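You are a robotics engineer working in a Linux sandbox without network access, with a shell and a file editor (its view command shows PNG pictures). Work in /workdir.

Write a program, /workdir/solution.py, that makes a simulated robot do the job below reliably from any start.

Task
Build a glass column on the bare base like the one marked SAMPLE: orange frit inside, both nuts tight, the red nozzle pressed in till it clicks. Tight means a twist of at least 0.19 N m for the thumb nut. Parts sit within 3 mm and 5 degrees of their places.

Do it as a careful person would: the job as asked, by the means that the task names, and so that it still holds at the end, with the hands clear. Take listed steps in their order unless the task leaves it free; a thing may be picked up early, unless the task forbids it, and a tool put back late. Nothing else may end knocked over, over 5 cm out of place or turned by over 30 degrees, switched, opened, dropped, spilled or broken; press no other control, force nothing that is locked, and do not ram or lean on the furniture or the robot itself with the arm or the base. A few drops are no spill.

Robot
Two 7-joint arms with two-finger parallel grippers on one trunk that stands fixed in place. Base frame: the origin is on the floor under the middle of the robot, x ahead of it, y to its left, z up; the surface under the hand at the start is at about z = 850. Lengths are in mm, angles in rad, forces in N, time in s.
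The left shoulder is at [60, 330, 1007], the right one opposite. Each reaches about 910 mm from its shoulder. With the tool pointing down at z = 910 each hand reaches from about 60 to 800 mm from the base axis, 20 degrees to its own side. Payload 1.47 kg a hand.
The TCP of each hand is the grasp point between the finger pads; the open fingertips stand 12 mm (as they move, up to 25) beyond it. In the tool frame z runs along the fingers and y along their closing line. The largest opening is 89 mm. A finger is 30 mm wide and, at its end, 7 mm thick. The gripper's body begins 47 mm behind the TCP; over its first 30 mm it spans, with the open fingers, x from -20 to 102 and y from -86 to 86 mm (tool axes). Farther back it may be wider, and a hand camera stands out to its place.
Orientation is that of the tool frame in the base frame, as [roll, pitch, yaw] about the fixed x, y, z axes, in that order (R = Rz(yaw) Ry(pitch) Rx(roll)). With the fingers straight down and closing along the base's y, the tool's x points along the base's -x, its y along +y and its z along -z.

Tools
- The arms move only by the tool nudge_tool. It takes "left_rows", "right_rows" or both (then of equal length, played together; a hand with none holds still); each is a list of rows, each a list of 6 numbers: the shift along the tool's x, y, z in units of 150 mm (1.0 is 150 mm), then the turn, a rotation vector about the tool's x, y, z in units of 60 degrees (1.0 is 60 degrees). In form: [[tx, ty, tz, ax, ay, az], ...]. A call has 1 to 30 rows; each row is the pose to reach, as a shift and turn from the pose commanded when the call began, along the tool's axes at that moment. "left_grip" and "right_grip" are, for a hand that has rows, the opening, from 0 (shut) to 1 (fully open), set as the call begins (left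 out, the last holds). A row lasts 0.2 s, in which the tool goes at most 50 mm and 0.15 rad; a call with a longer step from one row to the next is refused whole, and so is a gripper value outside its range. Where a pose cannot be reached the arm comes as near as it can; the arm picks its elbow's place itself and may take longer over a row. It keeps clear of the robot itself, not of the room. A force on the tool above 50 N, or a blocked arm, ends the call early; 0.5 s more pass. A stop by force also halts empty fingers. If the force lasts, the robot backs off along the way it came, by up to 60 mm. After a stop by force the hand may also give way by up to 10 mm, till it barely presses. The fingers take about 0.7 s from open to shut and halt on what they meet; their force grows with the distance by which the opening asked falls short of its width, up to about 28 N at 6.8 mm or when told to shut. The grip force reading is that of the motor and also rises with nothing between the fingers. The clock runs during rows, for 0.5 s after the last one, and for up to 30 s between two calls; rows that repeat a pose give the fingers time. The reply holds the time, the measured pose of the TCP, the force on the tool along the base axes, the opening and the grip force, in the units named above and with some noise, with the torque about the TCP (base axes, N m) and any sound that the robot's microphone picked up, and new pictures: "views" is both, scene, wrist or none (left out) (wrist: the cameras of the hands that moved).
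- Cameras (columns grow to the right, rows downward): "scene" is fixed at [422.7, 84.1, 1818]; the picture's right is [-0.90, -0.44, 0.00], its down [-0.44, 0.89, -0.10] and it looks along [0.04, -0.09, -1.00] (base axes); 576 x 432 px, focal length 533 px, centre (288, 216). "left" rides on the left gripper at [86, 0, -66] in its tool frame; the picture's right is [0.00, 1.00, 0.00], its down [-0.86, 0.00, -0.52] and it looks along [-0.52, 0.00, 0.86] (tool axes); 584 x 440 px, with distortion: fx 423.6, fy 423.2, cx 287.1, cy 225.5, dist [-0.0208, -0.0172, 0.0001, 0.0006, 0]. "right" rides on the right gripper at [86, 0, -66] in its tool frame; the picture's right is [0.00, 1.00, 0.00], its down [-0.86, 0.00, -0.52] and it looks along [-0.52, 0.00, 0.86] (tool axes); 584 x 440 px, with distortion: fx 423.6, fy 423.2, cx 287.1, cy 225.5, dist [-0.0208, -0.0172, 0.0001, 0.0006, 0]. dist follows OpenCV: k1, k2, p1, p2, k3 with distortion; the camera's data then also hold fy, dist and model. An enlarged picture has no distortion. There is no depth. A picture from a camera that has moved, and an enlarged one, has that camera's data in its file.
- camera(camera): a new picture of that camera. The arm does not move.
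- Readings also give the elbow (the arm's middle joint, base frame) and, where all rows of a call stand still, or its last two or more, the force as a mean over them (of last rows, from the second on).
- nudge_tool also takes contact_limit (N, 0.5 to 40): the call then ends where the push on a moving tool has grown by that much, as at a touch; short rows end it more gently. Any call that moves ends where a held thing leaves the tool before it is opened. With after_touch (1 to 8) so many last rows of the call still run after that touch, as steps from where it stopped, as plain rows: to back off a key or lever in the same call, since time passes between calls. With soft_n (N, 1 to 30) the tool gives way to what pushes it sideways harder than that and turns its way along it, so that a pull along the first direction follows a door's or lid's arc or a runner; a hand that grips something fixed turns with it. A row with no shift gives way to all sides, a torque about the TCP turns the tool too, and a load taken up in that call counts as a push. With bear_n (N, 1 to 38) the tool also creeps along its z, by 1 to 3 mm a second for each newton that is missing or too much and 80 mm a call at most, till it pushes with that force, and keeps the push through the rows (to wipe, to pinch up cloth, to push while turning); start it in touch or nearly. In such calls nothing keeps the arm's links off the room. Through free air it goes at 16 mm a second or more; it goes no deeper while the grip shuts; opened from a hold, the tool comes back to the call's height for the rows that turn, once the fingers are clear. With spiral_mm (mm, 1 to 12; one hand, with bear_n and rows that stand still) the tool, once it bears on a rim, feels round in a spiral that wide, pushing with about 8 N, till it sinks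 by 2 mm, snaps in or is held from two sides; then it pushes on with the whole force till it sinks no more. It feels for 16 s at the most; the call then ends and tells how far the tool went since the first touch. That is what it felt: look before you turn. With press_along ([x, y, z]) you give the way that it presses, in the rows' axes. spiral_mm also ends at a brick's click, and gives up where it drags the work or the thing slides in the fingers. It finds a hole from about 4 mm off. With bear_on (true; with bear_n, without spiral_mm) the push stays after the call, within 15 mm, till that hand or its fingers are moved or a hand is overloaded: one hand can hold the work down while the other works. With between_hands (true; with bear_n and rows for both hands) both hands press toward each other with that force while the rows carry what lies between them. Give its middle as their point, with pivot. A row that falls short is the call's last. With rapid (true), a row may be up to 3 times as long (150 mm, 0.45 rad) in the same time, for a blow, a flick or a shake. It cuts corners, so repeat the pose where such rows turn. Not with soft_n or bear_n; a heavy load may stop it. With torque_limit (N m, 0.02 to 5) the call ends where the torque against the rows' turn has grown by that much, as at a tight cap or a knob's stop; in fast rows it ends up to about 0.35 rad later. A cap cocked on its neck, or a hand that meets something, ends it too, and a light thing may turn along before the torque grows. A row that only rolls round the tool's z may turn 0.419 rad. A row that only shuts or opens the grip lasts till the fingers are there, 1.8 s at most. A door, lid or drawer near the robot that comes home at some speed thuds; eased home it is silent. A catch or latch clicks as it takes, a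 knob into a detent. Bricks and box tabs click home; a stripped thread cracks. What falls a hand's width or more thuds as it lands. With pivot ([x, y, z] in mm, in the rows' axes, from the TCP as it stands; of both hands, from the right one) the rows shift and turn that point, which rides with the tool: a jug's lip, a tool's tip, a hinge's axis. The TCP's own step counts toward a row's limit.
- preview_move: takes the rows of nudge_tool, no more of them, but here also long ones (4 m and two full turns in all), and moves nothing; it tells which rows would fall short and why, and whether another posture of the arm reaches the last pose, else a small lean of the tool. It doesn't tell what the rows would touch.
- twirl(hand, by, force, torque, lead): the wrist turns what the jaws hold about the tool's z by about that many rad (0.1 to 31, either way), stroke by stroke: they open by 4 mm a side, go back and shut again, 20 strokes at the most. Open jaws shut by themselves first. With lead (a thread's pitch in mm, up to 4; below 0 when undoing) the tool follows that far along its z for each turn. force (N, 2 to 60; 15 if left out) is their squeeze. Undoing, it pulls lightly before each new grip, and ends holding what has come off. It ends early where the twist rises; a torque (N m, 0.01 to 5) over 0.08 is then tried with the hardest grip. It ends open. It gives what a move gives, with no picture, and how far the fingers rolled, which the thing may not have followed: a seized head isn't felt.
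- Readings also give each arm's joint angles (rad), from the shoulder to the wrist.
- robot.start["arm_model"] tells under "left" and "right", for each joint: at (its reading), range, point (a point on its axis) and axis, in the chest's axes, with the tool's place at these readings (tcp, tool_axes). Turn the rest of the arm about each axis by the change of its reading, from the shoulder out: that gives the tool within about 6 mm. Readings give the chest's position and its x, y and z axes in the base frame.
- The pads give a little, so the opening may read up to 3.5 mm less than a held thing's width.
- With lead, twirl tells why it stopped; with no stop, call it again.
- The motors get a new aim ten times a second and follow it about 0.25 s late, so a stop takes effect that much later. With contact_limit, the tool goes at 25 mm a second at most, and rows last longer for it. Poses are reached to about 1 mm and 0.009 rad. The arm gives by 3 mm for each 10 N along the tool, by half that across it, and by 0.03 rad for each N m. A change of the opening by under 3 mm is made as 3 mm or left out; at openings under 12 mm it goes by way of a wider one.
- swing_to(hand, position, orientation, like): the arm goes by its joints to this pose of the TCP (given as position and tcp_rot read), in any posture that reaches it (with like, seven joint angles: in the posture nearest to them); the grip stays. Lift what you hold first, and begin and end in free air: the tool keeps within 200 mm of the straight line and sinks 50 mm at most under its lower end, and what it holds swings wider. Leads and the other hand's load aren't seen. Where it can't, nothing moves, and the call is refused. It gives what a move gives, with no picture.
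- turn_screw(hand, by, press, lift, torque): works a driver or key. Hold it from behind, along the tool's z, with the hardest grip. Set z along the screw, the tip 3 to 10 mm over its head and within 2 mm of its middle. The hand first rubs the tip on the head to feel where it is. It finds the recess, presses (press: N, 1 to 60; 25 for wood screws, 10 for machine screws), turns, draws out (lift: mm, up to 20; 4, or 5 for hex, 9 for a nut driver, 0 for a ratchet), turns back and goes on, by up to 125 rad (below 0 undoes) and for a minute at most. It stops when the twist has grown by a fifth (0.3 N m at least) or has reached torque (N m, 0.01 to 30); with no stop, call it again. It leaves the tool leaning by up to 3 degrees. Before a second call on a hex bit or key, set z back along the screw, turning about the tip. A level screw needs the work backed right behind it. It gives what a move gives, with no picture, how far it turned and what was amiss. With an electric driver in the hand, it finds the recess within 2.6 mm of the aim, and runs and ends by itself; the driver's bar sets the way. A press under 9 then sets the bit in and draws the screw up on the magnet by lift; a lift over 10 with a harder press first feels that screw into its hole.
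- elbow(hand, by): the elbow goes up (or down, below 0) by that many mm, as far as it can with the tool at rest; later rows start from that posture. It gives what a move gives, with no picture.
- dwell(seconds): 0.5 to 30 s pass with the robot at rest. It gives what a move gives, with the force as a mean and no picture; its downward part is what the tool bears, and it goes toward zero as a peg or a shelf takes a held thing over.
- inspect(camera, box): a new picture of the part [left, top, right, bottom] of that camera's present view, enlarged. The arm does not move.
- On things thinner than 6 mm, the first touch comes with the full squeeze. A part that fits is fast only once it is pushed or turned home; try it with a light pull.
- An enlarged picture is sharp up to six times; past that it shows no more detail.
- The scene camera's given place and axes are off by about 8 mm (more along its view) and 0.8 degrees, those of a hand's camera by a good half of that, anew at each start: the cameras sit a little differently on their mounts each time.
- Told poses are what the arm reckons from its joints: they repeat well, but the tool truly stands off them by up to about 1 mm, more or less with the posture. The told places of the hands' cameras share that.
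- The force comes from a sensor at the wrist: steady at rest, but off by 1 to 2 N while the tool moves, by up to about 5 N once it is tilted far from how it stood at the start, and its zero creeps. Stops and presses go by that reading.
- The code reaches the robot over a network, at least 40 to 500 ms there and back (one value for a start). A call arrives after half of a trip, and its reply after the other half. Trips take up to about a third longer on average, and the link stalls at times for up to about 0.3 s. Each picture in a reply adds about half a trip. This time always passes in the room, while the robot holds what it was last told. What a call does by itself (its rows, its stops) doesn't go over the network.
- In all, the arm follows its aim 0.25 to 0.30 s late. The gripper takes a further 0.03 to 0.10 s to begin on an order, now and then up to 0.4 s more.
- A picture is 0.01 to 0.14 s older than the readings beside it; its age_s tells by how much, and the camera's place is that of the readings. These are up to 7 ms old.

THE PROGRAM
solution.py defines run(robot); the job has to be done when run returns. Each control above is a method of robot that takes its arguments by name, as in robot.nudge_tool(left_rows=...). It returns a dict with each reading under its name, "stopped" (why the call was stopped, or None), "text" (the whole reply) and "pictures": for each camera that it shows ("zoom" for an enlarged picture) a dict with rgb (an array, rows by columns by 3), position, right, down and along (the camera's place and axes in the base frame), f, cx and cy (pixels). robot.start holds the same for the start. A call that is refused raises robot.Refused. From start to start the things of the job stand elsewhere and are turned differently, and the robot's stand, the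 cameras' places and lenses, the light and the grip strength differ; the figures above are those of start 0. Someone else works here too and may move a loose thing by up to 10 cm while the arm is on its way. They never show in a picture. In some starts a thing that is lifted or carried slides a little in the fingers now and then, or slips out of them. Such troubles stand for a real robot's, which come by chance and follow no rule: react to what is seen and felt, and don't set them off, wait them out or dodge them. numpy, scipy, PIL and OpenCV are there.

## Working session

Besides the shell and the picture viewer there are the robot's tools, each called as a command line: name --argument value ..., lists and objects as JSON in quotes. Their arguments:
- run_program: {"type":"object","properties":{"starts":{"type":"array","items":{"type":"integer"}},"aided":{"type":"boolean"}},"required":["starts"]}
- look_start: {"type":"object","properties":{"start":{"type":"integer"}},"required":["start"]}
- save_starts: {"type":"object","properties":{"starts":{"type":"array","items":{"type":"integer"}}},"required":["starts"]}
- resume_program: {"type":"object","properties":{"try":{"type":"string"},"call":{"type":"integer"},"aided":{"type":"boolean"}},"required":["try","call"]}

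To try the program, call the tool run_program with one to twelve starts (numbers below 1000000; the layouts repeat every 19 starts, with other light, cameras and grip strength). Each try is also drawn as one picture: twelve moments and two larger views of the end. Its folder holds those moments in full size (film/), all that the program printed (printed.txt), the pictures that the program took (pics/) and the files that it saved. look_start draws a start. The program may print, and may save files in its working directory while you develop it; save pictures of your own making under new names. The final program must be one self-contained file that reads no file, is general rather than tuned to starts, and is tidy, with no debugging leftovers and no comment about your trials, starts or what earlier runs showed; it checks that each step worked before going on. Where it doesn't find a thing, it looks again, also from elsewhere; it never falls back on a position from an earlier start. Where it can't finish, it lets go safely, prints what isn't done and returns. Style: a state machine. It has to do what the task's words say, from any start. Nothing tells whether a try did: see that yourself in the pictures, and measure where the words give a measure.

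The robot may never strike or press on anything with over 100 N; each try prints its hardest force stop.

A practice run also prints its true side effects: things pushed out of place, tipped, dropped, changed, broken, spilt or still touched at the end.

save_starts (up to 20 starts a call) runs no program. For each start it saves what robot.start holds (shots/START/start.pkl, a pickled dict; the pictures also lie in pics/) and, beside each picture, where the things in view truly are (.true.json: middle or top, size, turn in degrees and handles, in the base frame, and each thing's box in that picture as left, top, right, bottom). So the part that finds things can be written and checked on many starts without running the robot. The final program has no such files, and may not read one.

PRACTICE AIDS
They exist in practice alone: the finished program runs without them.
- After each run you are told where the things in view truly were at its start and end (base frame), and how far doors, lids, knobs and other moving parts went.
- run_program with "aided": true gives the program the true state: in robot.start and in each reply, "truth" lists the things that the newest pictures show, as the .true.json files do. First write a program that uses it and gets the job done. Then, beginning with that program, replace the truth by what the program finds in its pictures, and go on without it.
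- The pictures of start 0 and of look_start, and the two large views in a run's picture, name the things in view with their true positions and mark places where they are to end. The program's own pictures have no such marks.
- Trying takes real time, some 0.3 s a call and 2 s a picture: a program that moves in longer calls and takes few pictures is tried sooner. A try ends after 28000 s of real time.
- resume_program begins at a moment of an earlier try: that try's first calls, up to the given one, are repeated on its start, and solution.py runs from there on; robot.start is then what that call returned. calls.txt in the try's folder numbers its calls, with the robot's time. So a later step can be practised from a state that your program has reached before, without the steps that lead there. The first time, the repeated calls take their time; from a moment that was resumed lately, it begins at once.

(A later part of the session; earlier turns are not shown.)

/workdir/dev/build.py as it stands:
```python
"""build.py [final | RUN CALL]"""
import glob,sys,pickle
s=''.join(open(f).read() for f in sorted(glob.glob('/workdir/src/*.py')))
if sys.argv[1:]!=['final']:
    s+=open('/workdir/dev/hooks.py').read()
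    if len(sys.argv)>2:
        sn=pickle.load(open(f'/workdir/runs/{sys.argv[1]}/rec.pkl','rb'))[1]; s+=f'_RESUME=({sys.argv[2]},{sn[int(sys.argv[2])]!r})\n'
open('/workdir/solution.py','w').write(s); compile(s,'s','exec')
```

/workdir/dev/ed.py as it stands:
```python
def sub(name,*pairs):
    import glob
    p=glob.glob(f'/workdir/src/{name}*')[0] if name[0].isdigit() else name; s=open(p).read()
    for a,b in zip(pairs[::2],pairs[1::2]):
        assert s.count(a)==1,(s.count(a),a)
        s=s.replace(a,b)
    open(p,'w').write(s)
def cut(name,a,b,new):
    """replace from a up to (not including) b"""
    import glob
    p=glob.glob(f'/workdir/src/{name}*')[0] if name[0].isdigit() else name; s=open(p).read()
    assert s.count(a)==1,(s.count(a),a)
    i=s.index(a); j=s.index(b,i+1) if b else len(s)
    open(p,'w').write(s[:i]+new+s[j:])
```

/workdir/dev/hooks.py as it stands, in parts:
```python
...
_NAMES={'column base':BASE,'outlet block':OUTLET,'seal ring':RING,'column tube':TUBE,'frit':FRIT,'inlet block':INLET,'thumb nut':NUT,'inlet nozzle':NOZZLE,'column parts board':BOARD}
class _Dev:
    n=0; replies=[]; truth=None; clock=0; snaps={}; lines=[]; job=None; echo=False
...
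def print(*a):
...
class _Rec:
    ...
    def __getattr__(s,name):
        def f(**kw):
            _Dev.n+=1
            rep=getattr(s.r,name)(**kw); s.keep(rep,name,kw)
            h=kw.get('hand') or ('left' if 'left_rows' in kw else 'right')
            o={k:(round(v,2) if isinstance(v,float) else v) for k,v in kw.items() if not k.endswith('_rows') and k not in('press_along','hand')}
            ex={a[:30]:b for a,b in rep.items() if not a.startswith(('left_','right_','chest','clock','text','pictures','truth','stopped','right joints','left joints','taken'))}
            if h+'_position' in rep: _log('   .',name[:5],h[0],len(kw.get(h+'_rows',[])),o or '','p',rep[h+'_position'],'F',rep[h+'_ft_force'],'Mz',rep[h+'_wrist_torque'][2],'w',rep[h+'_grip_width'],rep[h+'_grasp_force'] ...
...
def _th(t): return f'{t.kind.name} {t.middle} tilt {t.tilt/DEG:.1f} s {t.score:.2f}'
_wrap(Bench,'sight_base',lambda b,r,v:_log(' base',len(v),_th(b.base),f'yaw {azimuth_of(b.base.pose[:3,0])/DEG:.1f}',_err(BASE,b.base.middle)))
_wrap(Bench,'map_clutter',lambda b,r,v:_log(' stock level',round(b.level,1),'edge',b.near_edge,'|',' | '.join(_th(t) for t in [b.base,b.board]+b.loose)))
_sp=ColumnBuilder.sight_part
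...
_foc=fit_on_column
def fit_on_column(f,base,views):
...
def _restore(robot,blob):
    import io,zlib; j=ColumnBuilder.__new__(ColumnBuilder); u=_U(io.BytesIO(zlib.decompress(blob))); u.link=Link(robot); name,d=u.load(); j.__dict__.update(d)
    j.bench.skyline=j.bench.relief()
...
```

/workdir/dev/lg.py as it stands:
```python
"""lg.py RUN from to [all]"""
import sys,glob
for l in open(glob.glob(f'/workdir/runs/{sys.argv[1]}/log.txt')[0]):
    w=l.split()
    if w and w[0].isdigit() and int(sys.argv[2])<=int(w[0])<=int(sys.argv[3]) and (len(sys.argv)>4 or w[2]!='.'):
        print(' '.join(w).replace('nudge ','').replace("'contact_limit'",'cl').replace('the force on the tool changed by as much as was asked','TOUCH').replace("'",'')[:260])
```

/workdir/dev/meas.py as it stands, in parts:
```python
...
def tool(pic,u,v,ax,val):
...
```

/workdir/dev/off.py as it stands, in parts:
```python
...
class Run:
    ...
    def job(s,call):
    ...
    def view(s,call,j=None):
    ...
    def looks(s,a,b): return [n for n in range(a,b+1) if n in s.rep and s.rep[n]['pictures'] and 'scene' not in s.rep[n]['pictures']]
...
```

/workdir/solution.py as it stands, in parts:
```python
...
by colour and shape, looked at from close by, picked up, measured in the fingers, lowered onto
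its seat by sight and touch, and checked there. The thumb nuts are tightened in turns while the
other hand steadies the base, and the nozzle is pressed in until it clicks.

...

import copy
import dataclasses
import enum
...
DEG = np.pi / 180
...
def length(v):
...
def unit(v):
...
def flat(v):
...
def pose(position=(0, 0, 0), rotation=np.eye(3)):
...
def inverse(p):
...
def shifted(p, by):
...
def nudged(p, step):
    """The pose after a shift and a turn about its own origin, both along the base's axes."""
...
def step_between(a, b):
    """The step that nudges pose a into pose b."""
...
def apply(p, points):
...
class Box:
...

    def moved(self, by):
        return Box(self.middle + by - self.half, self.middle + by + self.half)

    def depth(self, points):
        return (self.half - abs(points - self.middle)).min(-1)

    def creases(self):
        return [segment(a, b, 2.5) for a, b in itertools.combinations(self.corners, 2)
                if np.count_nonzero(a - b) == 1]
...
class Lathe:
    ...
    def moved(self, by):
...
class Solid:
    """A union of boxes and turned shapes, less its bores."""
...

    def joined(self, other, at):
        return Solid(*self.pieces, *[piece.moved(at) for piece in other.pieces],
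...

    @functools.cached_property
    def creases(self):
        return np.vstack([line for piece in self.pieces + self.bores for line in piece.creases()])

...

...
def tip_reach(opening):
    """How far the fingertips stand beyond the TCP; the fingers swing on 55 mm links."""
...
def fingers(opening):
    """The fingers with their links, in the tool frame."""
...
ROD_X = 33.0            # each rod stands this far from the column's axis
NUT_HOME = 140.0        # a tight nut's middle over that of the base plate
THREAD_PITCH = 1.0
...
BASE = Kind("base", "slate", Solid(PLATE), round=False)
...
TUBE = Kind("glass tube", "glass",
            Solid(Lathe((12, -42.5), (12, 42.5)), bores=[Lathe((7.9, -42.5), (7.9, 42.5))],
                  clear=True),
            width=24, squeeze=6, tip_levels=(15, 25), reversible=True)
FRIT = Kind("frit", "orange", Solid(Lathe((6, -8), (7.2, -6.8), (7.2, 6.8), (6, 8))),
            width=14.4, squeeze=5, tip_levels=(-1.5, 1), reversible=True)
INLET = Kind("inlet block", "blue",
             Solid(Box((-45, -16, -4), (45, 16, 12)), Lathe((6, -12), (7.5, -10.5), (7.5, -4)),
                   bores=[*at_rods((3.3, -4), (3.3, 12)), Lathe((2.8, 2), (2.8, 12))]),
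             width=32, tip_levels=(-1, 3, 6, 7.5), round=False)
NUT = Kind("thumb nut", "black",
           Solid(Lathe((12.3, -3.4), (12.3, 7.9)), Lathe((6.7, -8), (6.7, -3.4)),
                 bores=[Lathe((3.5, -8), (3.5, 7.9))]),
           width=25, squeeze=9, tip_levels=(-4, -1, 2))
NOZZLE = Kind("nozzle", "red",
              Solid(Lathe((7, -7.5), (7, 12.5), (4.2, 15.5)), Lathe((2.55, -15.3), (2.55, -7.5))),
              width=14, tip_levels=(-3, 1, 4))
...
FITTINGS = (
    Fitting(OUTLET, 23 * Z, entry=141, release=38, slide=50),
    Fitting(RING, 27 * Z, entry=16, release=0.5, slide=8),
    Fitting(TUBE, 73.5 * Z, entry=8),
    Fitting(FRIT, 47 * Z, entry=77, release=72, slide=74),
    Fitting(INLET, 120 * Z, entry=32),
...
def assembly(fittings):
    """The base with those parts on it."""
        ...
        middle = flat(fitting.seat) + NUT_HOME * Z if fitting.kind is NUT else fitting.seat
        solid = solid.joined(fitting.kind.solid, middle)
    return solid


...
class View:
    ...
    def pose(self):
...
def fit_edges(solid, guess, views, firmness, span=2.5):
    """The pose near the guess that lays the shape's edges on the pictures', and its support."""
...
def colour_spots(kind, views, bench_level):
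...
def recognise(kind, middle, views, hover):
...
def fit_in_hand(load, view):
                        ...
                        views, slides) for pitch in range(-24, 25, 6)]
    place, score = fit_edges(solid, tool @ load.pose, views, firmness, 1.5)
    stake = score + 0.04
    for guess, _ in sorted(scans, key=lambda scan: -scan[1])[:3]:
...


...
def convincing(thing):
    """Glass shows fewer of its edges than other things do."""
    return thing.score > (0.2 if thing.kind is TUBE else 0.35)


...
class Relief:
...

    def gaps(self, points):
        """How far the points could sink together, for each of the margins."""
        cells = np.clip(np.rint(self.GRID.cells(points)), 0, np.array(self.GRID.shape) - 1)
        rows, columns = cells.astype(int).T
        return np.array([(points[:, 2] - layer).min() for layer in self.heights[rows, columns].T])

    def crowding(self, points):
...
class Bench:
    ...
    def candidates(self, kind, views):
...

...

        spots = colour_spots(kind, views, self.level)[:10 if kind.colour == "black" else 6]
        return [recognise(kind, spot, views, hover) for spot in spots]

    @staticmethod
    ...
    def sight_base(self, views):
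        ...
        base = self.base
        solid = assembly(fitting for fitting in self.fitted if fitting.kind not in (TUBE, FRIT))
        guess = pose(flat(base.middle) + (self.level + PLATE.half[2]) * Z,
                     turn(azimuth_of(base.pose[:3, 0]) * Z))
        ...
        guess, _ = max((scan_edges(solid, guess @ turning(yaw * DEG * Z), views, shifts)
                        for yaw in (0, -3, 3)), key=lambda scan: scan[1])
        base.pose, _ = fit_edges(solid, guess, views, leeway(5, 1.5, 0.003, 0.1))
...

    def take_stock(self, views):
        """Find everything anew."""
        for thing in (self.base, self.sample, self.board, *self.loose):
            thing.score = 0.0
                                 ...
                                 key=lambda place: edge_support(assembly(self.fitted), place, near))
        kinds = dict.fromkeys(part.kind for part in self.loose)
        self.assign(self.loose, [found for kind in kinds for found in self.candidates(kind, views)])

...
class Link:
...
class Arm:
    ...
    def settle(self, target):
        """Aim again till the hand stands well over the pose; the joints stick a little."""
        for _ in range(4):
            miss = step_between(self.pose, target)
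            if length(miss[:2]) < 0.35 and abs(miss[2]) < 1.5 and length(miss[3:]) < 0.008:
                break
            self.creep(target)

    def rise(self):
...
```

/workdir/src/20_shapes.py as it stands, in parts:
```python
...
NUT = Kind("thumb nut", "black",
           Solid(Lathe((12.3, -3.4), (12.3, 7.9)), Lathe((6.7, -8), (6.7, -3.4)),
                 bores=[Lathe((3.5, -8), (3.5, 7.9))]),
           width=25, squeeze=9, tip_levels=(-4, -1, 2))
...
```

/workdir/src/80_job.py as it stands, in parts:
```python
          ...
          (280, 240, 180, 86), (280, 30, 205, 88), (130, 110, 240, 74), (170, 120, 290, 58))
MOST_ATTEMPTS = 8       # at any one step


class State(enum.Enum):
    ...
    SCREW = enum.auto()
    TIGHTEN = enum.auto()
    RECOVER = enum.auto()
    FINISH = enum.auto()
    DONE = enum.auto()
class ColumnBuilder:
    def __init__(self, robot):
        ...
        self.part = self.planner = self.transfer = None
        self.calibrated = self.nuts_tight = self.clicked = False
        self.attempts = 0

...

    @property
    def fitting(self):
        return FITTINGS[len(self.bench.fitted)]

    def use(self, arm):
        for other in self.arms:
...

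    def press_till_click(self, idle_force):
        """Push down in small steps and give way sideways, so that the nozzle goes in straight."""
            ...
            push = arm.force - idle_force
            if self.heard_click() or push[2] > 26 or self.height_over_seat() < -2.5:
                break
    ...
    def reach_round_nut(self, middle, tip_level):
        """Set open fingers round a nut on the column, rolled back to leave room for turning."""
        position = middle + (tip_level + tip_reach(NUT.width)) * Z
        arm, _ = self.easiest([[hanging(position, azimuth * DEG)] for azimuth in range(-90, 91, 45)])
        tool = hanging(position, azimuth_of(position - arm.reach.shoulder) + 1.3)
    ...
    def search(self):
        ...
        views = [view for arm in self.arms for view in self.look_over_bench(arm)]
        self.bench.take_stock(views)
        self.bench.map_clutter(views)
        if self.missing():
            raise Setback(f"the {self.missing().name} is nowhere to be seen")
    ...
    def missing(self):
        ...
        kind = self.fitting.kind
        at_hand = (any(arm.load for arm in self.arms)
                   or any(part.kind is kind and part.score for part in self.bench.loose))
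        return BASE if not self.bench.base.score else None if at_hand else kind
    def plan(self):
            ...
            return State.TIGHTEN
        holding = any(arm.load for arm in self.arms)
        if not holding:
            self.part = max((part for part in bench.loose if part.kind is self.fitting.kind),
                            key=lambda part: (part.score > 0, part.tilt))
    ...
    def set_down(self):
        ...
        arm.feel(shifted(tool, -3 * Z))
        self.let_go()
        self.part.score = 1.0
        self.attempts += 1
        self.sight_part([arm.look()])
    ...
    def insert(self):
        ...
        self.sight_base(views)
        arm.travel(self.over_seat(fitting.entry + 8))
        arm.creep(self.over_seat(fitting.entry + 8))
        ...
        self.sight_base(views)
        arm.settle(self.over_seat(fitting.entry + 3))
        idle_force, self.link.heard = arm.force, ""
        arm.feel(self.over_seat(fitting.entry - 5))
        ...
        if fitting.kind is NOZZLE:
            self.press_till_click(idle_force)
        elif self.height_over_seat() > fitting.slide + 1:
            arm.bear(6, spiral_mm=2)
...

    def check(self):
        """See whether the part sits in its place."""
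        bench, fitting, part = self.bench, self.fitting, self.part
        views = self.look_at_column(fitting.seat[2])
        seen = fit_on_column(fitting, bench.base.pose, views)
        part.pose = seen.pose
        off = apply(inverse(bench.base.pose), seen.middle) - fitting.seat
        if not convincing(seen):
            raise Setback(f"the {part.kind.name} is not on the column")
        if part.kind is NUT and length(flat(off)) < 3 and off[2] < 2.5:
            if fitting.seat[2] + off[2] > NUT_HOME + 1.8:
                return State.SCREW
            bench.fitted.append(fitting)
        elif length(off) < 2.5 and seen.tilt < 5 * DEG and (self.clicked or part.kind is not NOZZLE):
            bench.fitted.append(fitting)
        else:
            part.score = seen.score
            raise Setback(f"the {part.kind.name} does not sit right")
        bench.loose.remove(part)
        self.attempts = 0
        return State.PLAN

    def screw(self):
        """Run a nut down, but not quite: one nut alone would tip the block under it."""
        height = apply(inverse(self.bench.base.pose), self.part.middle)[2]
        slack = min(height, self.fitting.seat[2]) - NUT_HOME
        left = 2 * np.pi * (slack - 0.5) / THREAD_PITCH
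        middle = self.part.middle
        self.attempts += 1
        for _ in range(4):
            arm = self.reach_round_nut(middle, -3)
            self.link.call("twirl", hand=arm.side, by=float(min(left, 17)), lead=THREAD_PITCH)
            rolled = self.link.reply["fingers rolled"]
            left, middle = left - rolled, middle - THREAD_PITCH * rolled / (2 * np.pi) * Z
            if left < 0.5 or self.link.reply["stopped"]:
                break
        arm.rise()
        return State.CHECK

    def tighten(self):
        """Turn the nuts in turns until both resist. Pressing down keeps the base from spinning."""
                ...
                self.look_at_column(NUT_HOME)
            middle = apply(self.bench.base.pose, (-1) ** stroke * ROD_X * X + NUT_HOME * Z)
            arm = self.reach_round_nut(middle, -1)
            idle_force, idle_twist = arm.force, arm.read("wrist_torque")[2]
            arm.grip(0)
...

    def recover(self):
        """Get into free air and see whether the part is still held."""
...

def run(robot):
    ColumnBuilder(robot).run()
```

```bash
cd /workdir; python3 dev/lg.py 023_start3 77 96 a | cut -c1-190; python3 dev/lg.py 023_start9 80 86 a | cut -c1-190;  python3 dev/lg.py 023_start9 136 146 a | cut -c1-190
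```

```text
77 204 . l 8 {cl: 3.0} p [543.7, -1.9, 877.8] F [0.2, -0.2, 1.4] Mz -0.02 w 42.1 0.4
78 205 . l 1 {left_grip: 0.28} p [543.8, -1.4, 878.8] F [-0.8, 0.8, 4.2] Mz -0.03 w 26.0 4.3
79 207 . l 4 {cl: 5} p [543.2, -1.4, 912.3] F [0.0, -0.1, -0.4] Mz -0.01 w 25.5 3.4
80 208 . l 1 {views: wrist} p [543.2, -1.6, 912.2] F [0.2, -0.2, -0.5] Mz -0.03 w 26.0 4.5
80 208 hand seal ring [-14.5 -0.1 24.5] moved [ 0. -0.1 0. ] pitch -0.1 s 0.70 err [-1.3 0.1 -2.7] ttilt 1
80 208 PLAN 1
80 208 plan left seal ring direct pitch 48 [-14.5 -0.1 24.5]
80 208 INSERT 1
81 211 . l 9 p [527.9, -80.7, 1053.7] F [0.3, 0.3, -0.2] Mz -0.05 w 26.0 4.0
82 212 . l 1 {views: wrist} p [528.0, -80.6, 1053.7] F [0.3, 0.2, -0.3] Mz -0.05 w 25.5 4.0
83 215 . l 7 p [454.8, -133.3, 1053.9] F [0.4, 0.0, -0.3] Mz -0.05 w 25.5 3.7
84 216 . l 1 {views: wrist} p [455.0, -133.2, 1054.2] F [0.2, 0.1, -0.2] Mz -0.03 w 25.5 3.2
84 216 hand seal ring [-14.5 -0.2 24.5] moved [-0. -0.1 -0. ] pitch 0.0 s 0.67 err [-1.3 -0. -3.9] ttilt 1
84 216 base 2 base [ 493.1 -111. 855.7] tilt 0.0 s 0.61 yaw -144.3 err [-1.9 0. -1.3] ttilt 0
85 218 . l 6 p [488.9, -103.8, 1054.0] F [0.4, -0.1, -0.1] Mz -0.03 w 25.5 3.8
86 225 . l 13 {cl: 5} p [488.4, -104.7, 932.7] F [-0.1, -0.1, -0.3] Mz 0.01 w 25.5 3.6
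87 226 . l 1 {views: wrist} p [488.6, -104.5, 932.8] F [0.1, -0.2, -0.2] Mz 0.0 w 25.5 3.8
87 226 hand seal ring [-14.5 -0.2 24.6] moved [-0. 0. 0.1] pitch -0.1 s 0.69 err [-1.3 0.2 -2.2] ttilt 1
87 226 base 3 base [ 493.6 -110.9 856.6] tilt 0.0 s 0.50 yaw -144.2 err [-1.4 0.1 -0.4] ttilt 0
88 228 . l 1 {cl: 5} p [489.9, -104.6, 928.6] F [0.1, 0.1, -0.3] Mz -0.02 w 25.5 3.8
89 229 . l 1 {cl: 5} p [489.9, -104.2, 929.1] F [0.2, 0.1, -0.1] Mz -0.02 w 25.5 3.5
90 230 . l 1 {cl: 5} p [489.7, -104.4, 928.5] F [0.3, -0.1, -0.1] Mz -0.02 w 25.5 3.6
91 232 . l 6 {cl: 3.0} p [489.4, -104.0, 922.4] F [0.5, 0.0, -0.1] Mz -0.01 w 25.5 4.0 row 6 (left hand): TOUCH
92 234 . l 9 {cl: 4} p [489.6, -104.6, 921.1] F [0.2, 0.0, -0.8] Mz -0.01 w 25.5 3.5 row 4 (left hand): TOUCH
93 235 . l 4 {bear_n: 6, spiral_mm: 2} p [489.1, -105.1, 917.0] F [0.0, 0.0, -0.3] Mz -0.01 w 26.0 3.5 row 4 (left hand): the held thing left the tool {the left tool went since the f: [-0.2,
94 236 . l 1 {left_grip: 0.36} p [489.2, -105.1, 917.3] F [0.0, 0.0, -0.1] Mz -0.01 w 32.0 0.1
95 239 . l 4 {cl: 5} p [489.2, -104.6, 952.7] F [0.2, -0.3, -0.5] Mz -0.01 w 32.0 0.1
96 242 . l 9 p [488.6, -104.5, 1050.7] F [0.5, 0.0, -0.5] Mz -0.06 w 32.0 0.1
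96 242 CHECK 1
80 230 . l 1 {cl: 5} p [597.1, 216.3, 888.4] F [-0.3, 0.4, 0.3] Mz -0.06 w 42.1 0.2
81 233 . l 7 {cl: 3.0} p [596.8, 215.4, 877.7] F [-0.2, 0.3, 0.1] Mz -0.03 w 42.1 0.2
82 234 . l 1 {left_grip: 0.28} p [596.8, 215.4, 878.1] F [-0.3, 0.7, 0.4] Mz -0.07 w 22.9 21.7
83 235 . l 4 {cl: 5} p [596.7, 215.5, 881.3] F [-0.5, 0.9, -0.3] Mz -0.1 w 25.2 1.7 row 1 (left hand): the held thing left the tool
83 235 !! PICK: the left hand was stopped in row 1 (left hand): the held thing left the tool; the commanded pose is now the measured one
83 235 RECOVER 1
84 239 . l 15 p [596.2, 215.8, 1051.9] F [0.1, 0.9, 0.1] Mz -0.09 w 25.2 1.8
85 241 . l 1 {views: wrist} p [596.5, 215.1, 1051.8] F [-0.5, 0.7, -0.1] Mz -0.08 w 25.2 2.1
85 241 hand seal ring [-13.9 -0.1 23.1] moved [-0.6 -0.1 -0.1] pitch -0.1 s 0.74 err [-1.2 -0.6 -1.1] ttilt 0
85 241 PLAN 1
85 241 plan left seal ring direct pitch 48 [-13.9 -0.1 23.1]
85 241 INSERT 1
86 245 . l 15 p [437.3, -172.2, 1053.1] F [-0.6, 0.8, 0.2] Mz -0.09 w 25.2 1.6
136 391 . l 1 {views: wrist} p [449.6, -214.8, 931.9] F [-0.7, 0.6, 0.8] Mz -0.07 w 25.2 1.8
136 391 hand seal ring [-14.1 -0.2 23.1] moved [ 0. -0. 0.] pitch -0.1 s 0.75 err [-0.5 0.1 0.1] ttilt 1
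136 391 base 3 base [ 455.9 -212.9 856. ] tilt 0.0 s 0.61 yaw 103.8 err [-1.1 -0.9 -1. ] ttilt 0
137 393 . l 1 {cl: 5} p [448.5, -214.8, 926.6] F [-0.6, 0.6, 1.0] Mz -0.07 w 25.2 1.9
138 394 . l 1 {cl: 5} p [449.3, -215.2, 926.8] F [-0.3, 0.8, 0.7] Mz -0.08 w 25.2 1.7
139 395 . l 1 {cl: 5} p [448.4, -215.1, 927.0] F [-0.4, 0.8, 0.7] Mz -0.1 w 25.2 1.3
140 396 . l 1 {cl: 5} p [449.6, -215.0, 926.0] F [-0.1, 0.9, 0.6] Mz -0.09 w 25.2 1.0
141 398 . l 5 {cl: 3.0} p [448.8, -214.7, 923.1] F [-0.3, 0.8, 0.7] Mz -0.08 w 25.2 1.6 row 5 (left hand): TOUCH
142 418 . l 4 {bear_n: 6, spiral_mm: 3} p [450.5, -216.9, 907.9] F [-2.4, 7.0, 6.6] Mz -0.04 w 26.0 4.7 {the left tool went since the f: [1.3, -1.7, -0.3]}
143 419 . l 2 p [450.3, -216.7, 907.9] F [0.1, 3.0, 4.3] Mz -0.05 w 26.0 4.3
144 421 . l 1 {left_grip: 0.36} p [450.1, -216.5, 907.7] F [-0.6, 1.1, 0.7] Mz -0.1 w 31.7 0.1
145 423 . l 4 {cl: 5} p [448.7, -216.9, 941.3] F [-0.6, 1.6, 0.8] Mz -0.11 w 31.7 0.1
146 426 . l 10 p [448.3, -217.5, 1050.1] F [-0.6, 0.6, 0.8] Mz -0.08 w 31.7 0.1
146 426 CHECK 1
```

```bash
cd /workdir; python3 - <<'E'
exec(open('dev/ed.py').read())
sub('10','''The thumb nuts are tightened in turns while the
other hand steadies the base, and the nozzle is pressed in until it clicks.''','''The thumb nuts are run down and tightened in
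turns, and the nozzle is pressed in until it clicks.''','import copy\n','import contextlib\nimport copy\n')
sub('45','''    place, score = fit_edges(solid, tool @ load.pose, views, firmness, 1.5)
''','''    ray = np.r_[unit(apply(tool, load.middle) - view.pose[:3, 3]), 0, 0, 0]
    place, score = fit_edges(solid, tool @ load.pose, views, firmness + 20 * np.outer(ray, ray), 1.5)
''')
sub('50','''    """Glass shows fewer of its edges than other things do."""
    return thing.score > (0.2 if thing.kind is TUBE else 0.35)''','''    """Glass and steel rods show fewer of their edges than other things do."""
    return thing.score > {TUBE: 0.2, BASE: 0.25}.get(thing.kind, 0.35)''',
'''    def gaps(self, points):
        """How far the points could sink together, for each of the margins."""
        cells = np.clip(np.rint(self.GRID.cells(points)), 0, np.array(self.GRID.shape) - 1)
        rows, columns = cells.astype(int).T
        return np.array([(points[:, 2] - layer).min() for layer in self.heights[rows, columns].T])
''','''    def under(self, points):
        cells = np.clip(np.rint(self.GRID.cells(points)), 0, np.array(self.GRID.shape) - 1)
        return self.heights[tuple(cells.astype(int).T)].T

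    def gaps(self, points):
        """How far the points could sink together, for each of the margins."""
        return np.array([(points[:, 2] - layer).min() for layer in self.under(points)])
''',
'''        spots = colour_spots(kind, views, self.level)[:10 if kind.colour == "black" else 6]
        return [recognise(kind, spot, views, hover) for spot in spots]
''','''        def lies_free(thing):
            points = apply(thing.pose, kind.solid.skin)
            return np.mean(points[:, 2] > ground.under(points)[0]) > 0.4

        spots = colour_spots(kind, views, self.level)[:10 if kind.colour == "black" else 6]
        return filter(lies_free, [recognise(kind, spot, views, hover) for spot in spots])
''',
'''        solid = assembly(fitting for fitting in self.fitted if fitting.kind not in (TUBE, FRIT))
''','''        solid = assembly(self.fitted[:2])
        for fitting in self.fitted:
            if fitting.kind is INLET:       # it hides the rest, and all that follows goes onto it
                solid = INLET.solid.moved(fitting.seat)
''','for yaw in (0, -3, 3))','for yaw in (0, -3, 3, -6, 6))',
'''    def take_stock(self, views):
        """Find everything anew."""
''','''    def take_stock(self, views, elsewhere=()):
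        """Find everything anew, but for parts that are known to be elsewhere."""
''','''        kinds = dict.fromkeys(part.kind for part in self.loose)
        self.assign(self.loose, [found''','''        parts = [part for part in self.loose if part not in elsewhere]
        kinds = dict.fromkeys(part.kind for part in parts)
        self.assign(parts, [found''')
cut('20','    def joined(self, other, at):','    @functools.cached_property\n    def creases','''    def moved(self, by):
        return Solid(*[piece.moved(by) for piece in self.pieces],
                     bores=[bore.moved(by) for bore in self.bores])

    def joined(self, other):
        return Solid(*self.pieces, *other.pieces, bores=self.bores + other.bores)

''')
sub('20','solid.joined(fitting.kind.solid, middle)','solid.joined(fitting.kind.solid.moved(middle))')
sub('60','''        """Aim again till the hand stands well over the pose; the joints stick a little."""
        for _ in range(4):
            miss = step_between(self.pose, target)
            if length(miss[:2]) < 0.35 and abs(miss[2]) < 1.5 and length(miss[3:]) < 0.008:
                break
            self.creep(target)
''','''        """Aim again till the hand stands well over the pose. Small steps tend to overshoot."""
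        for _ in range(4):
            miss = step_between(self.pose, target)
            if length(miss[:2]) < 0.4 and abs(miss[2]) < 1.5 and length(miss[3:]) < 0.01:
                break
            self.creep(nudged(self.pose, miss * (0.6 if length(miss[:3]) < 2 else 1)))
''')

sub('80','''    TIGHTEN = enum.auto()
''','''    TIGHTEN = enum.auto()
    PRESS = enum.auto()
''','''        self.calibrated = self.nuts_tight = self.clicked = False
''','''        self.on_column = False      # the part has been let go there, but is not yet known to be home
        self.calibrated = self.nuts_tight = self.clicked = False
''','''        self.bench.take_stock(views)
        self.bench.map_clutter(views)
        if self.missing()''','''        self.bench.take_stock(views, [self.part] if self.holding or self.on_column else [])
        self.bench.map_clutter(views)
        if self.missing()''','''    def use(self, arm):''','''    @property
    def holding(self):
        return any(arm.load for arm in self.arms)

    def use(self, arm):''','''(any(arm.load for arm in self.arms)
                   or''','''(self.holding or self.on_column
                   or''','''        holding = any(arm.load for arm in self.arms)
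        if not holding:
            self.part''','''        if self.on_column:
            return State.CHECK
        if not self.holding:
            self.part''','''        if not holding:
            return State.PICK''','''        if not self.holding:
            return State.PICK''',
'''        arm.settle(self.over_seat(fitting.entry + 3))
''','''        arm.settle(self.over_seat(fitting.entry + 4))
''','''        self.let_go()
        return State.CHECK
''','''        self.on_column = True
        self.let_go()
        return State.CHECK
''')
s=open('src/80_job.py').read().replace('fitting.entry + 8','fitting.entry + 10'); open('src/80_job.py','w').write(s)
cut('80','    def check(self):','    def tighten(self):','''    def check(self):
        """See whether the part sits in its place."""
        bench, fitting, part = self.bench, self.fitting, self.part
        views = self.look_at_column(fitting.seat[2])
        seen = fit_on_column(fitting, bench.base.pose, views)
        part.pose = seen.pose
        middle = apply(inverse(bench.base.pose), seen.middle)
        in_line = convincing(seen) and length(flat(middle - fitting.seat)) < 3
        if part.kind is NUT:
            if in_line and NUT_HOME + 2.6 < middle[2] < fitting.seat[2] + 3:
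                return State.SCREW
            home = middle[2] < fitting.seat[2]
        else:
            home = abs(middle[2] - fitting.seat[2]) < 2.5 and seen.tilt < 5 * DEG
            if in_line and part.kind is NOZZLE and not (home and self.clicked):
                return State.PRESS
        self.on_column = False
        if not (in_line and home):
            part.score = seen.score * convincing(seen)
            raise Setback(f"the {part.kind.name} does not sit in its place")
        bench.fitted.append(fitting)
        bench.loose.remove(part)
        self.attempts = 0
        return State.PLAN

    def screw(self):
        """Run a nut down, but not quite: one nut alone would tip the block under it."""
        height = apply(inverse(self.bench.base.pose), self.part.middle)[2]
        height = min(height, self.fitting.seat[2])
        self.attempts += 1
        for _ in range(2):
            to_go = 2 * np.pi * (height - NUT_HOME - 0.6) / THREAD_PITCH
            if to_go > 1:
                arm = self.reach_round_nut(flat(self.fitting.seat) + height * Z, -3)
                self.link.call("twirl", hand=arm.side, by=float(min(to_go, 17)), lead=THREAD_PITCH)
                height -= THREAD_PITCH * self.link.reply["fingers rolled"] / (2 * np.pi)
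            if self.link.reply["stopped"]:
                break
        self.arm.rise()
        return State.PLAN

''')
sub('80','''        position = middle + (tip_level + tip_reach(NUT.width)) * Z
''','''        position = apply(self.bench.base.pose, middle) + (tip_level + tip_reach(NUT.width)) * Z
''','''            middle = apply(self.bench.base.pose, (-1) ** stroke * ROD_X * X + NUT_HOME * Z)
            arm = self.reach_round_nut(middle, -1)
''','''            arm = self.reach_round_nut((-1) ** stroke * ROD_X * X + NUT_HOME * Z, -1)
''')
cut('80','    def recover(self):','\n\ndef run(robot)','''    def press(self):
        """Push the nozzle home with the tips of the shut fingers."""
        top = self.part.middle + (NOZZLE.solid.corners[:, 2].max() + tip_reach(0)) * Z
        arm, [tool] = self.easiest([[hanging(top, azimuth * DEG)] for azimuth in range(-90, 91, 45)])
        self.attempts += 1
        arm.travel(shifted(tool, 15 * Z))
        arm.grip(0)
        arm.settle(shifted(tool, 5 * Z))
        idle_force, self.link.heard = arm.force, ""
        arm.feel(shifted(tool, -10 * Z))
        self.press_till_click(idle_force, tool[2, 3] - 12)
        self.clicked |= (arm.force - idle_force)[2] > FIRM_PUSH
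        arm.move(shifted(arm.pose, 30 * Z), step=10)
        return State.PLAN

    def recover(self):
        """Get into free air and see whether the part is still held."""
        self.arm.rise()
        if self.arm.load:
            self.sight_load(self.arm.look())
        return State.PLAN if self.calibrated else State.SURVEY

    def finish(self):
        """Put down what is still held, take the hands away and tell what is not done."""
        with contextlib.suppress(Setback):
            self.transfer = self.holding and self.planner.to_bench(self.planner.holds())
            if self.transfer:
                self.set_down()
        for arm in self.arms:
            with contextlib.suppress(Setback):
                arm.park()
        undone = [f"{fitting.kind.name} not fitted" for fitting in FITTINGS[len(self.bench.fitted):]]
        undone += [] if self.nuts_tight else ["nuts not tight"]
        print(f"Not done: {', '.join(undone)}." if undone else "The column is built.")
        return State.DONE
''')
sub('80','def press_till_click(self, idle_force):','def press_till_click(self, idle_force, lowest):','push[2] > 26 or self.height_over_seat() < -2.5','push[2] > FIRM_PUSH or arm.pose[2, 3] < lowest','''            self.press_till_click(idle_force)
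''','''            self.press_till_click(idle_force, self.over_seat(-2.5)[2, 3])
''','''MOST_ATTEMPTS = 8       # at any one step
''','''MOST_ATTEMPTS = 8       # at any one step
FIRM_PUSH = 27.0        # N; more than any push fit needs
''')
sub('/workdir/dev/hooks.py','''            _Dev.n+=1
''','''            _Dev.n+=1
            if _Dev.clock>_CAP: raise RuntimeError('CAP')
''','class _Dev:','_CAP=1900\nclass _Dev:','[b.base,b.board]+b.loose','[b.base,b.sample,b.board]+b.loose',
"ex={a[:30]:b","ex={a[-22:]:b")
E
python3 dev/build.py 023_start9 248 && ls -la solution.py
```

```text
-rw-r--r-- 1 agent agent 230972 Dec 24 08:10 solution.py
```

```bash
cd /workdir; python3 - <<'E'
exec(open('dev/ed.py').read())
sub('/workdir/dev/hooks.py','name,d=u.load();','name,d=u.load(); j.on_column=False;')
exec(open('/workdir/dev/off.py').read())
r=Run('023_start9')
for c,s in((275,275),(292,292),(326,319),(359,354)):
    j=r.job(s); b=j.bench; V=[r.view(k,j) for k in r.looks(c-3,c)]; b.sight_base(V); print(c,b.base.middle,b.base.score)
    if c!=326: t=_foc(j.fitting,b.base.pose,V); print(apply(inverse(b.base.pose),t.middle),t.score)
j=r.job(394); V=[r.view(k,j) for k in r.looks(360,394)]; j.bench.take_stock(V); print([_th(t) for t in j.bench.loose+[j.bench.sample,j.bench.base]])
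j=r.job(38); V=[r.view(k,j) for k in r.looks(1,38)]; j.bench.take_stock(V); print([_th(t) for t in j.bench.loose+[j.bench.sample,j.bench.base]])
E
python3 dev/build.py
```

```text
275 [ 456.6 -214.2  855.9] 0.5498174529301671
[-33.9  -1.1 147. ] 0.7023403012530706
292 [ 456.6 -214.5  855.9] 0.5949748873609197
[-34.3  -1.6 142.4] 0.6495536363372698
326 [ 456.3 -215.1  855.3] 0.43043032277912674
359 [ 448.9 -216.1  855.9] 0.0
[ 35.   -3.6 142.7] 0.6499114564375627
['thumb nut [549.3  65.6 858.4] tilt 0.0 s 0.00', 'nozzle [535.7   2.1 865.5] tilt 0.0 s 0.58', 'base [ 549.6 -372.   855.3] tilt 0.0 s 0.57', 'base [ 449.2 -215.7  856.6] tilt 0.0 s 0.40']
['outlet block [ 403.9 -343.8  865.4] tilt 0.0 s 0.48', 'seal ring [604.2 220.2 852.8] tilt 0.0 s 0.76', 'glass tube [ 567.  -140.6  891.7] tilt 0.0 s 0.30', 'frit [594.5  15.9 856.4] tilt 0.0 s 0.62', 'inlet block [380.2 140.6 861.3] tilt 0.0 s 0.60', 'thumb nut [ 322.6 -195.3  857.8] tilt 0.0 s 0.72', 'thumb nut [460.4 -47.9 856.8] tilt 0.0 s 0.67', 'nozzle [535.4   1.5 863.6] tilt 0.0 s 0.66', 'base [ 549.7 -371.9  854.9] tilt 0.0 s 0.58', 'base [ 457.  -213.8  856. ] tilt 0.1 s 0.49']
```

```bash
cd /workdir; python3 - <<'E'
exec(open('/workdir/dev/off.py').read())
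r=Run('023_start9'); r3=Run('023_start3'); D=[]
for c in(275,292,340):
    j=r.job(c); b=j.bench; V=[r.view(k,j) for k in r.looks(c-3,c)]; b.sight_base(V); D.append((j,V))
H=[]
for rr,c,m in((r3,208,[-12.5,0,22.5]),(r,258,[0,0,20.9]),(r,319,[.2,0,24])):
    j=rr.job(c); arm=[a for a in j.arms if a.load][0]; H.append((arm.load,rr.view(c,j),m))
for R,lo,hi,bo in((12.3,-3.4,7.9,3.5),(12.5,-3.4,7.9,3.5),(12.5,-3.4,8,3.3),(12.5,-3,8,3.3),(12.6,-3,8,3.5),(12.5,-4,8,3.5)):
    object.__setattr__(NUT,'solid',Solid(Lathe((R,lo),(R,hi)),Lathe((6.7,-8),(6.7,lo)),bores=[Lathe((bo,-8),(bo,hi))]))
    o=[]
    for j,V in D: t=_foc(j.fitting,j.bench.base.pose,V); o+=[apply(inverse(j.bench.base.pose),t.middle),round(t.score,2)]
    for l,v,m in H:
        T=v.told@inverse(MOUNT); p,s=fit_edges(NUT.solid,T@l.pose,[v.uncovered()],leeway(5,5,.05,.05),1.5); o+=[apply(inverse(T),p[:3,3])-m,round(s,2)]
    print(R,lo,hi,bo,*o)
E
```

```text
12.3 -3.4 7.9 3.5 [-33.9  -1.1 147. ] 0.7 [-34.3  -1.6 142.4] 0.65 [ 35.   -1.3 145.7] 0.63 [ 2.2  0.  -2.2] 0.82 [ 0.4 -0.  -0.8] 0.75 [ 0.1  0.  -0.1] 0.66
12.5 -3.4 7.9 3.5 [-34.1  -0.9 146.5] 0.72 [-34.3  -1.3 141.8] 0.67 [ 34.8  -1.2 145.4] 0.68 [ 0.7 -0.  -1. ] 0.81 [-0.7 -0.   0.1] 0.71 [-1.1  0.   1.1] 0.66
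12.5 -3.4 8 3.3 [-34.1  -0.9 146.5] 0.72 [-34.3  -1.2 141.5] 0.62 [ 34.8  -1.2 145.4] 0.68 [ 0.9  0.  -0.8] 0.87 [-0.9 -0.   0.4] 0.69 [-1.3  0.   1.4] 0.67
12.5 -3 8 3.3 [-34.   -1.  146.6] 0.75 [-34.3  -1.3 141.5] 0.63 [ 34.8  -1.4 145.4] 0.65 [ 0.9  0.  -0.8] 0.87 [-0.5 -0.   0.1] 0.7 [-0.7  0.   0.9] 0.66
12.6 -3 8 3.5 [-34.2  -0.8 146.3] 0.74 [-34.3  -1.3 141.9] 0.65 [ 34.8  -1.2 145.1] 0.69 [-0.1 -0.  -0.4] 0.81 [-1.  -0.   0.6] 0.7 [-1.2  0.   1.4] 0.65
12.5 -4 8 3.5 [-34.1  -0.9 146.4] 0.65 [-34.2  -1.3 142.3] 0.66 [ 34.8  -0.9 145.3] 0.69 [ 0.6 -0.  -1. ] 0.81 [-1.3 -0.   0.5] 0.75 [-1.7  0.   1.6] 0.67
```

```bash
cd /workdir; python3 - <<'E'
exec(open('dev/ed.py').read())
sub('20','''Solid(Lathe((12.3, -3.4), (12.3, 7.9)), Lathe((6.7, -8), (6.7, -3.4)),
                 bores=[Lathe((3.5, -8), (3.5, 7.9))]),''','''Solid(Lathe((12.5, -3), (12.5, 8)), Lathe((6.7, -8), (6.7, -3)),
                 bores=[Lathe((3.3, -8), (3.3, 8))]),''')
E
python3 dev/build.py
```

```text
(no output)
```

run_program --starts '[1,4,6,7]' --aided true

```text
start 1: the program ran to its end; ended at 184 s after 68 calls; force stops 0; side effects: none; picture: runs/024_start1/film.png
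truly, at the start (base frame, mm): column base middle [624.0, -186.0, 927.0], turned -90.0 degrees; outlet block middle [476.0, -353.0, 866.0], turned -134.0 degrees; seal ring middle [704.0, -87.0, 854.0], turned -81.0 degrees; column tube middle [492.0, -227.0, 892.0], turned -32.0 degrees; frit middle [495.0, -99.0, 858.0], turned -178.0 degrees; inlet block middle [716.0, 19.0, 862.0], turned -92.0 degrees; thumb nut middle [585.0, -40.0, 858.0], turned -14.0 degrees; thumb nut middle [434.0, -64.0, 858.0], turned -133.0 degrees; inlet nozzle middle [528.0, -112.0, 865.0], turned 175.0 degrees; column parts board middle [600.0, 115.0, 858.0], turned -90.0 degrees; lab cleaner bottle trigger middle [793.0, -345.0, 1030.0], turned to -0.0 degrees (shut 0.0, open 20.0); sponge middle [800.0, -240.0, 866.0]; lab cleaner bottle middle [820.0, -360.0, 962.0], turned -30.0 degrees
truly, at the end (base frame, mm): column base middle [624.0, -186.0, 927.0], turned -90.0 degrees; outlet block middle [624.0, -185.0, 880.0], turned -90.0 degrees; seal ring middle [704.0, -87.0, 854.0], turned -81.0 degrees; column tube middle [492.0, -227.0, 892.0], turned -32.0 degrees; frit middle [495.0, -99.0, 858.0], turned -178.0 degrees; inlet block middle [716.0, 19.0, 862.0], turned -92.0 degrees; thumb nut middle [585.0, -40.0, 858.0], turned -14.0 degrees; thumb nut middle [434.0, -64.0, 858.0], turned -133.0 degrees; inlet nozzle middle [528.0, -112.0, 865.0], turned 175.0 degrees
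truly, parts that move: lab cleaner bottle trigger turns from 0 (shut) to 20 (open) degrees: -0 at the start, -0 to -0 on the way, -0 at the end; dial turns from 0 (shut) to 355 (open) degrees: 0 at the start, 0 to 0 on the way, 0 at the end; balance switch turns from 0 (shut) to 24 (open) degrees: -0 at the start, -0 to -0 on the way, -0 at the end
[67] CHECK: the column is out of reach
[67] CHECK: the column is out of reach
[67] CHECK: the column is out of reach
[67] CHECK: the column is out of reach
[67] CHECK: the column is out of reach
[67] CHECK: the column is out of reach
[67] CHECK: the column is out of reach
[67] CHECK: the column is out of reach
[68] Not done: outlet block not fitted, seal ring not fitted, glass tube not fitted, frit not fitted, inlet block not fitted, thumb nut not fitted, thumb nut not fitted, nozzle not fitted, nuts not tight.
real 302 cpu 45

start 4: the program ran to its end; ended at 453 s after 185 calls; force stops 0; side effects: none; picture: runs/024_start4/film.png
truly, at the start (base frame, mm): column base middle [411.0, 57.0, 927.0], turned -92.0 degrees; outlet block middle [626.0, -132.0, 866.0], turned -30.0 degrees; seal ring middle [415.0, -48.0, 854.0], turned -75.0 degrees; column tube middle [527.0, -180.0, 892.0], turned -38.0 degrees; frit middle [568.0, 61.0, 858.0], turned -54.0 degrees; inlet block middle [470.0, 270.0, 862.0], turned -164.0 degrees; thumb nut middle [603.0, -44.0, 858.0], turned 36.0 degrees; thumb nut middle [635.0, 26.0, 858.0], turned 28.0 degrees; inlet nozzle middle [434.0, 210.0, 865.0], turned -139.0 degrees; column parts board middle [550.0, 165.0, 858.0], turned -90.0 degrees; tube cap middle [750.0, 350.0, 964.0], turned 175.0 degrees; tube cap middle [750.0, 392.0, 964.0], turned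 175.0 degrees; sample tube middle [750.0, 350.0, 910.0], turned 175.0 degrees
truly, at the end (base frame, mm): column base middle [411.0, 57.0, 927.0], turned -92.0 degrees; outlet block middle [634.0, -133.0, 866.0], turned 15.0 degrees; seal ring middle [415.0, -48.0, 854.0], turned -75.0 degrees; column tube middle [527.0, -180.0, 892.0], turned -38.0 degrees; frit middle [568.0, 61.0, 858.0], turned -54.0 degrees; inlet block middle [470.0, 270.0, 862.0], turned -164.0 degrees; thumb nut middle [603.0, -44.0, 858.0], turned 36.0 degrees; thumb nut middle [635.0, 26.0, 858.0], turned 28.0 degrees; inlet nozzle middle [434.0, 210.0, 865.0], turned -139.0 degrees
truly, parts that move: dial turns from 0 (shut) to 355 (open) degrees: 0 at the start, 0 to 0 on the way, 0 at the end; heater dial turns from 0 (shut) to 140 (open) degrees: 0 at the start, 0 to 0 on the way, 0 at the end; balance switch turns from 0 (shut) to 24 (open) degrees: -0 at the start, -0 to -0 on the way, -0 at the end; lab cleaner bottle trigger turns from 0 (shut) to 20 (open) degrees: -0 at the start, -0 to -0 on the way, -0 at the end; heater switch turns from 0 (shut) to 24 (open) degrees: -0 at the start, -0 to -0 on the way, -0 at the end
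[51] INSERT: the right hand was stopped in row 6 (right hand): the held thing left the tool; the commanded pose is now the measured one
[52] RECOVER: the outlet block is not in the fingers
[87] SEARCH: the outlet block is nowhere to be seen
[99] SEARCH: the left hand fell short of a pose
[132] SEARCH: the outlet block is nowhere to be seen
[144] SEARCH: the left hand fell short of a pose
[172] SEARCH: the right hand fell short of a pose
[184] SEARCH: the left hand fell short of a pose
[185] Not done: outlet block not fitted, seal ring not fitted, glass tube not fitted, frit not fitted, inlet block not fitted, thumb nut not fitted, thumb nut not fitted, nozzle not fitted, nuts not tight.
real 654 cpu 81

start 6: the program ran to its end; ended at 595 s after 246 calls; force stops 0; side effects: none; picture: runs/024_start6/film.png
truly, at the start (base frame, mm): column base middle [496.0, -94.0, 927.0], turned 17.0 degrees; outlet block middle [682.0, -248.0, 866.0], turned 108.0 degrees; seal ring middle [719.0, -54.0, 854.0], turned 111.0 degrees; column tube middle [609.0, -167.0, 892.0], turned -161.0 degrees; frit middle [486.0, 109.0, 858.0], turned -12.0 degrees; inlet block middle [635.0, -22.0, 862.0], turned 87.0 degrees; thumb nut middle [694.0, 1.0, 858.0], turned -132.0 degrees; thumb nut middle [708.0, 217.0, 858.0], turned 103.0 degrees; inlet nozzle middle [481.0, 162.0, 865.0], turned 84.0 degrees; column parts board middle [600.0, 115.0, 858.0], turned -90.0 degrees
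truly, at the end (base frame, mm): column base middle [496.0, -94.0, 927.0], turned 17.0 degrees; outlet block middle [496.0, -94.0, 880.0], turned -163.0 degrees; seal ring middle [496.0, -93.0, 884.0], turned 72.0 degrees; column tube middle [496.0, -93.0, 930.0], turned -145.0 degrees; inlet block middle [496.0, -94.0, 977.0], turned 17.0 degrees; thumb nut middle [603.0, -30.0, 858.0], turned -99.0 degrees; thumb nut middle [528.0, -84.0, 1003.0], turned 59.0 degrees; inlet nozzle middle [481.0, 162.0, 865.0], turned 84.0 degrees
truly, parts that move: dial turns from 0 (shut) to 355 (open) degrees: 0 at the start, 0 to 0 on the way, 0 at the end; lab cleaner bottle trigger turns from 0 (shut) to 20 (open) degrees: -0 at the start, -0 to -0 on the way, -0 at the end; heater switch turns from 0 (shut) to 24 (open) degrees: -0 at the start, -0 to -0 on the way, -0 at the end; vortex speed dial turns from 0 (shut) to 120 (open) degrees: 0 at the start, 0 to 0 on the way, 0 at the end
[209] INSERT: the left hand was stopped in row 9 (left hand): the held thing left the tool; the commanded pose is now the measured one
[210] RECOVER: the thumb nut is not in the fingers
[240] CHECK: the left hand fell short of a pose
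[241] CHECK: the left hand fell short of a pose
[242] CHECK: the left hand fell short of a pose
[243] CHECK: the left hand fell short of a pose
[244] CHECK: the left hand fell short of a pose
[245] CHECK: the left hand fell short of a pose
[246] Not done: thumb nut not fitted, thumb nut not fitted, nozzle not fitted, nuts not tight.
real 906 cpu 64

start 7: the program ran to its end; ended at 197 s after 72 calls; force stops 0; side effects: none; picture: runs/024_start7/film.png
truly, at the start (base frame, mm): column base middle [625.0, -105.0, 927.0], turned -82.0 degrees; outlet block middle [447.0, -355.0, 866.0], turned 76.0 degrees; seal ring middle [431.0, 7.0, 854.0], turned 15.0 degrees; column tube middle [477.0, -94.0, 892.0], turned -49.0 degrees; frit middle [715.0, -112.0, 858.0], turned -162.0 degrees; inlet block middle [481.0, -182.0, 862.0], turned -115.0 degrees; thumb nut middle [702.0, 186.0, 858.0], turned -129.0 degrees; thumb nut middle [543.0, -270.0, 858.0], turned 89.0 degrees; inlet nozzle middle [495.0, 9.0, 865.0], turned -30.0 degrees; column parts board middle [600.0, 115.0, 858.0], turned -90.0 degrees
truly, at the end (base frame, mm): column base middle [625.0, -105.0, 927.0], turned -82.0 degrees; outlet block middle [625.0, -105.0, 880.0], turned 98.0 degrees; seal ring middle [431.0, 7.0, 854.0], turned 15.0 degrees; column tube middle [477.0, -94.0, 892.0], turned -49.0 degrees; frit middle [715.0, -112.0, 858.0], turned -162.0 degrees; inlet block middle [481.0, -182.0, 862.0], turned -115.0 degrees; thumb nut middle [702.0, 186.0, 858.0], turned -129.0 degrees; thumb nut middle [543.0, -270.0, 858.0], turned 89.0 degrees; inlet nozzle middle [495.0, 9.0, 865.0], turned -30.0 degrees
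truly, parts that move: dial turns from 0 (shut) to 355 (open) degrees: 0 at the start, 0 to 0 on the way, 0 at the end; lab cleaner bottle trigger turns from 0 (shut) to 20 (open) degrees: -0 at the start, -0 to -0 on the way, -0 at the end
[54] INSERT: the right hand fell short of a pose
[71] CHECK: the column is out of reach
[71] CHECK: the column is out of reach
[71] CHECK: the column is out of reach
[71] CHECK: the column is out of reach
[71] CHECK: the column is out of reach
[71] CHECK: the column is out of reach
[71] CHECK: the column is out of reach
[72] Not done: outlet block not fitted, seal ring not fitted, glass tube not fitted, frit not fitted, inlet block not fitted, thumb nut not fitted, thumb nut not fitted, nozzle not fitted, nuts not tight.
real 316 cpu 41
```

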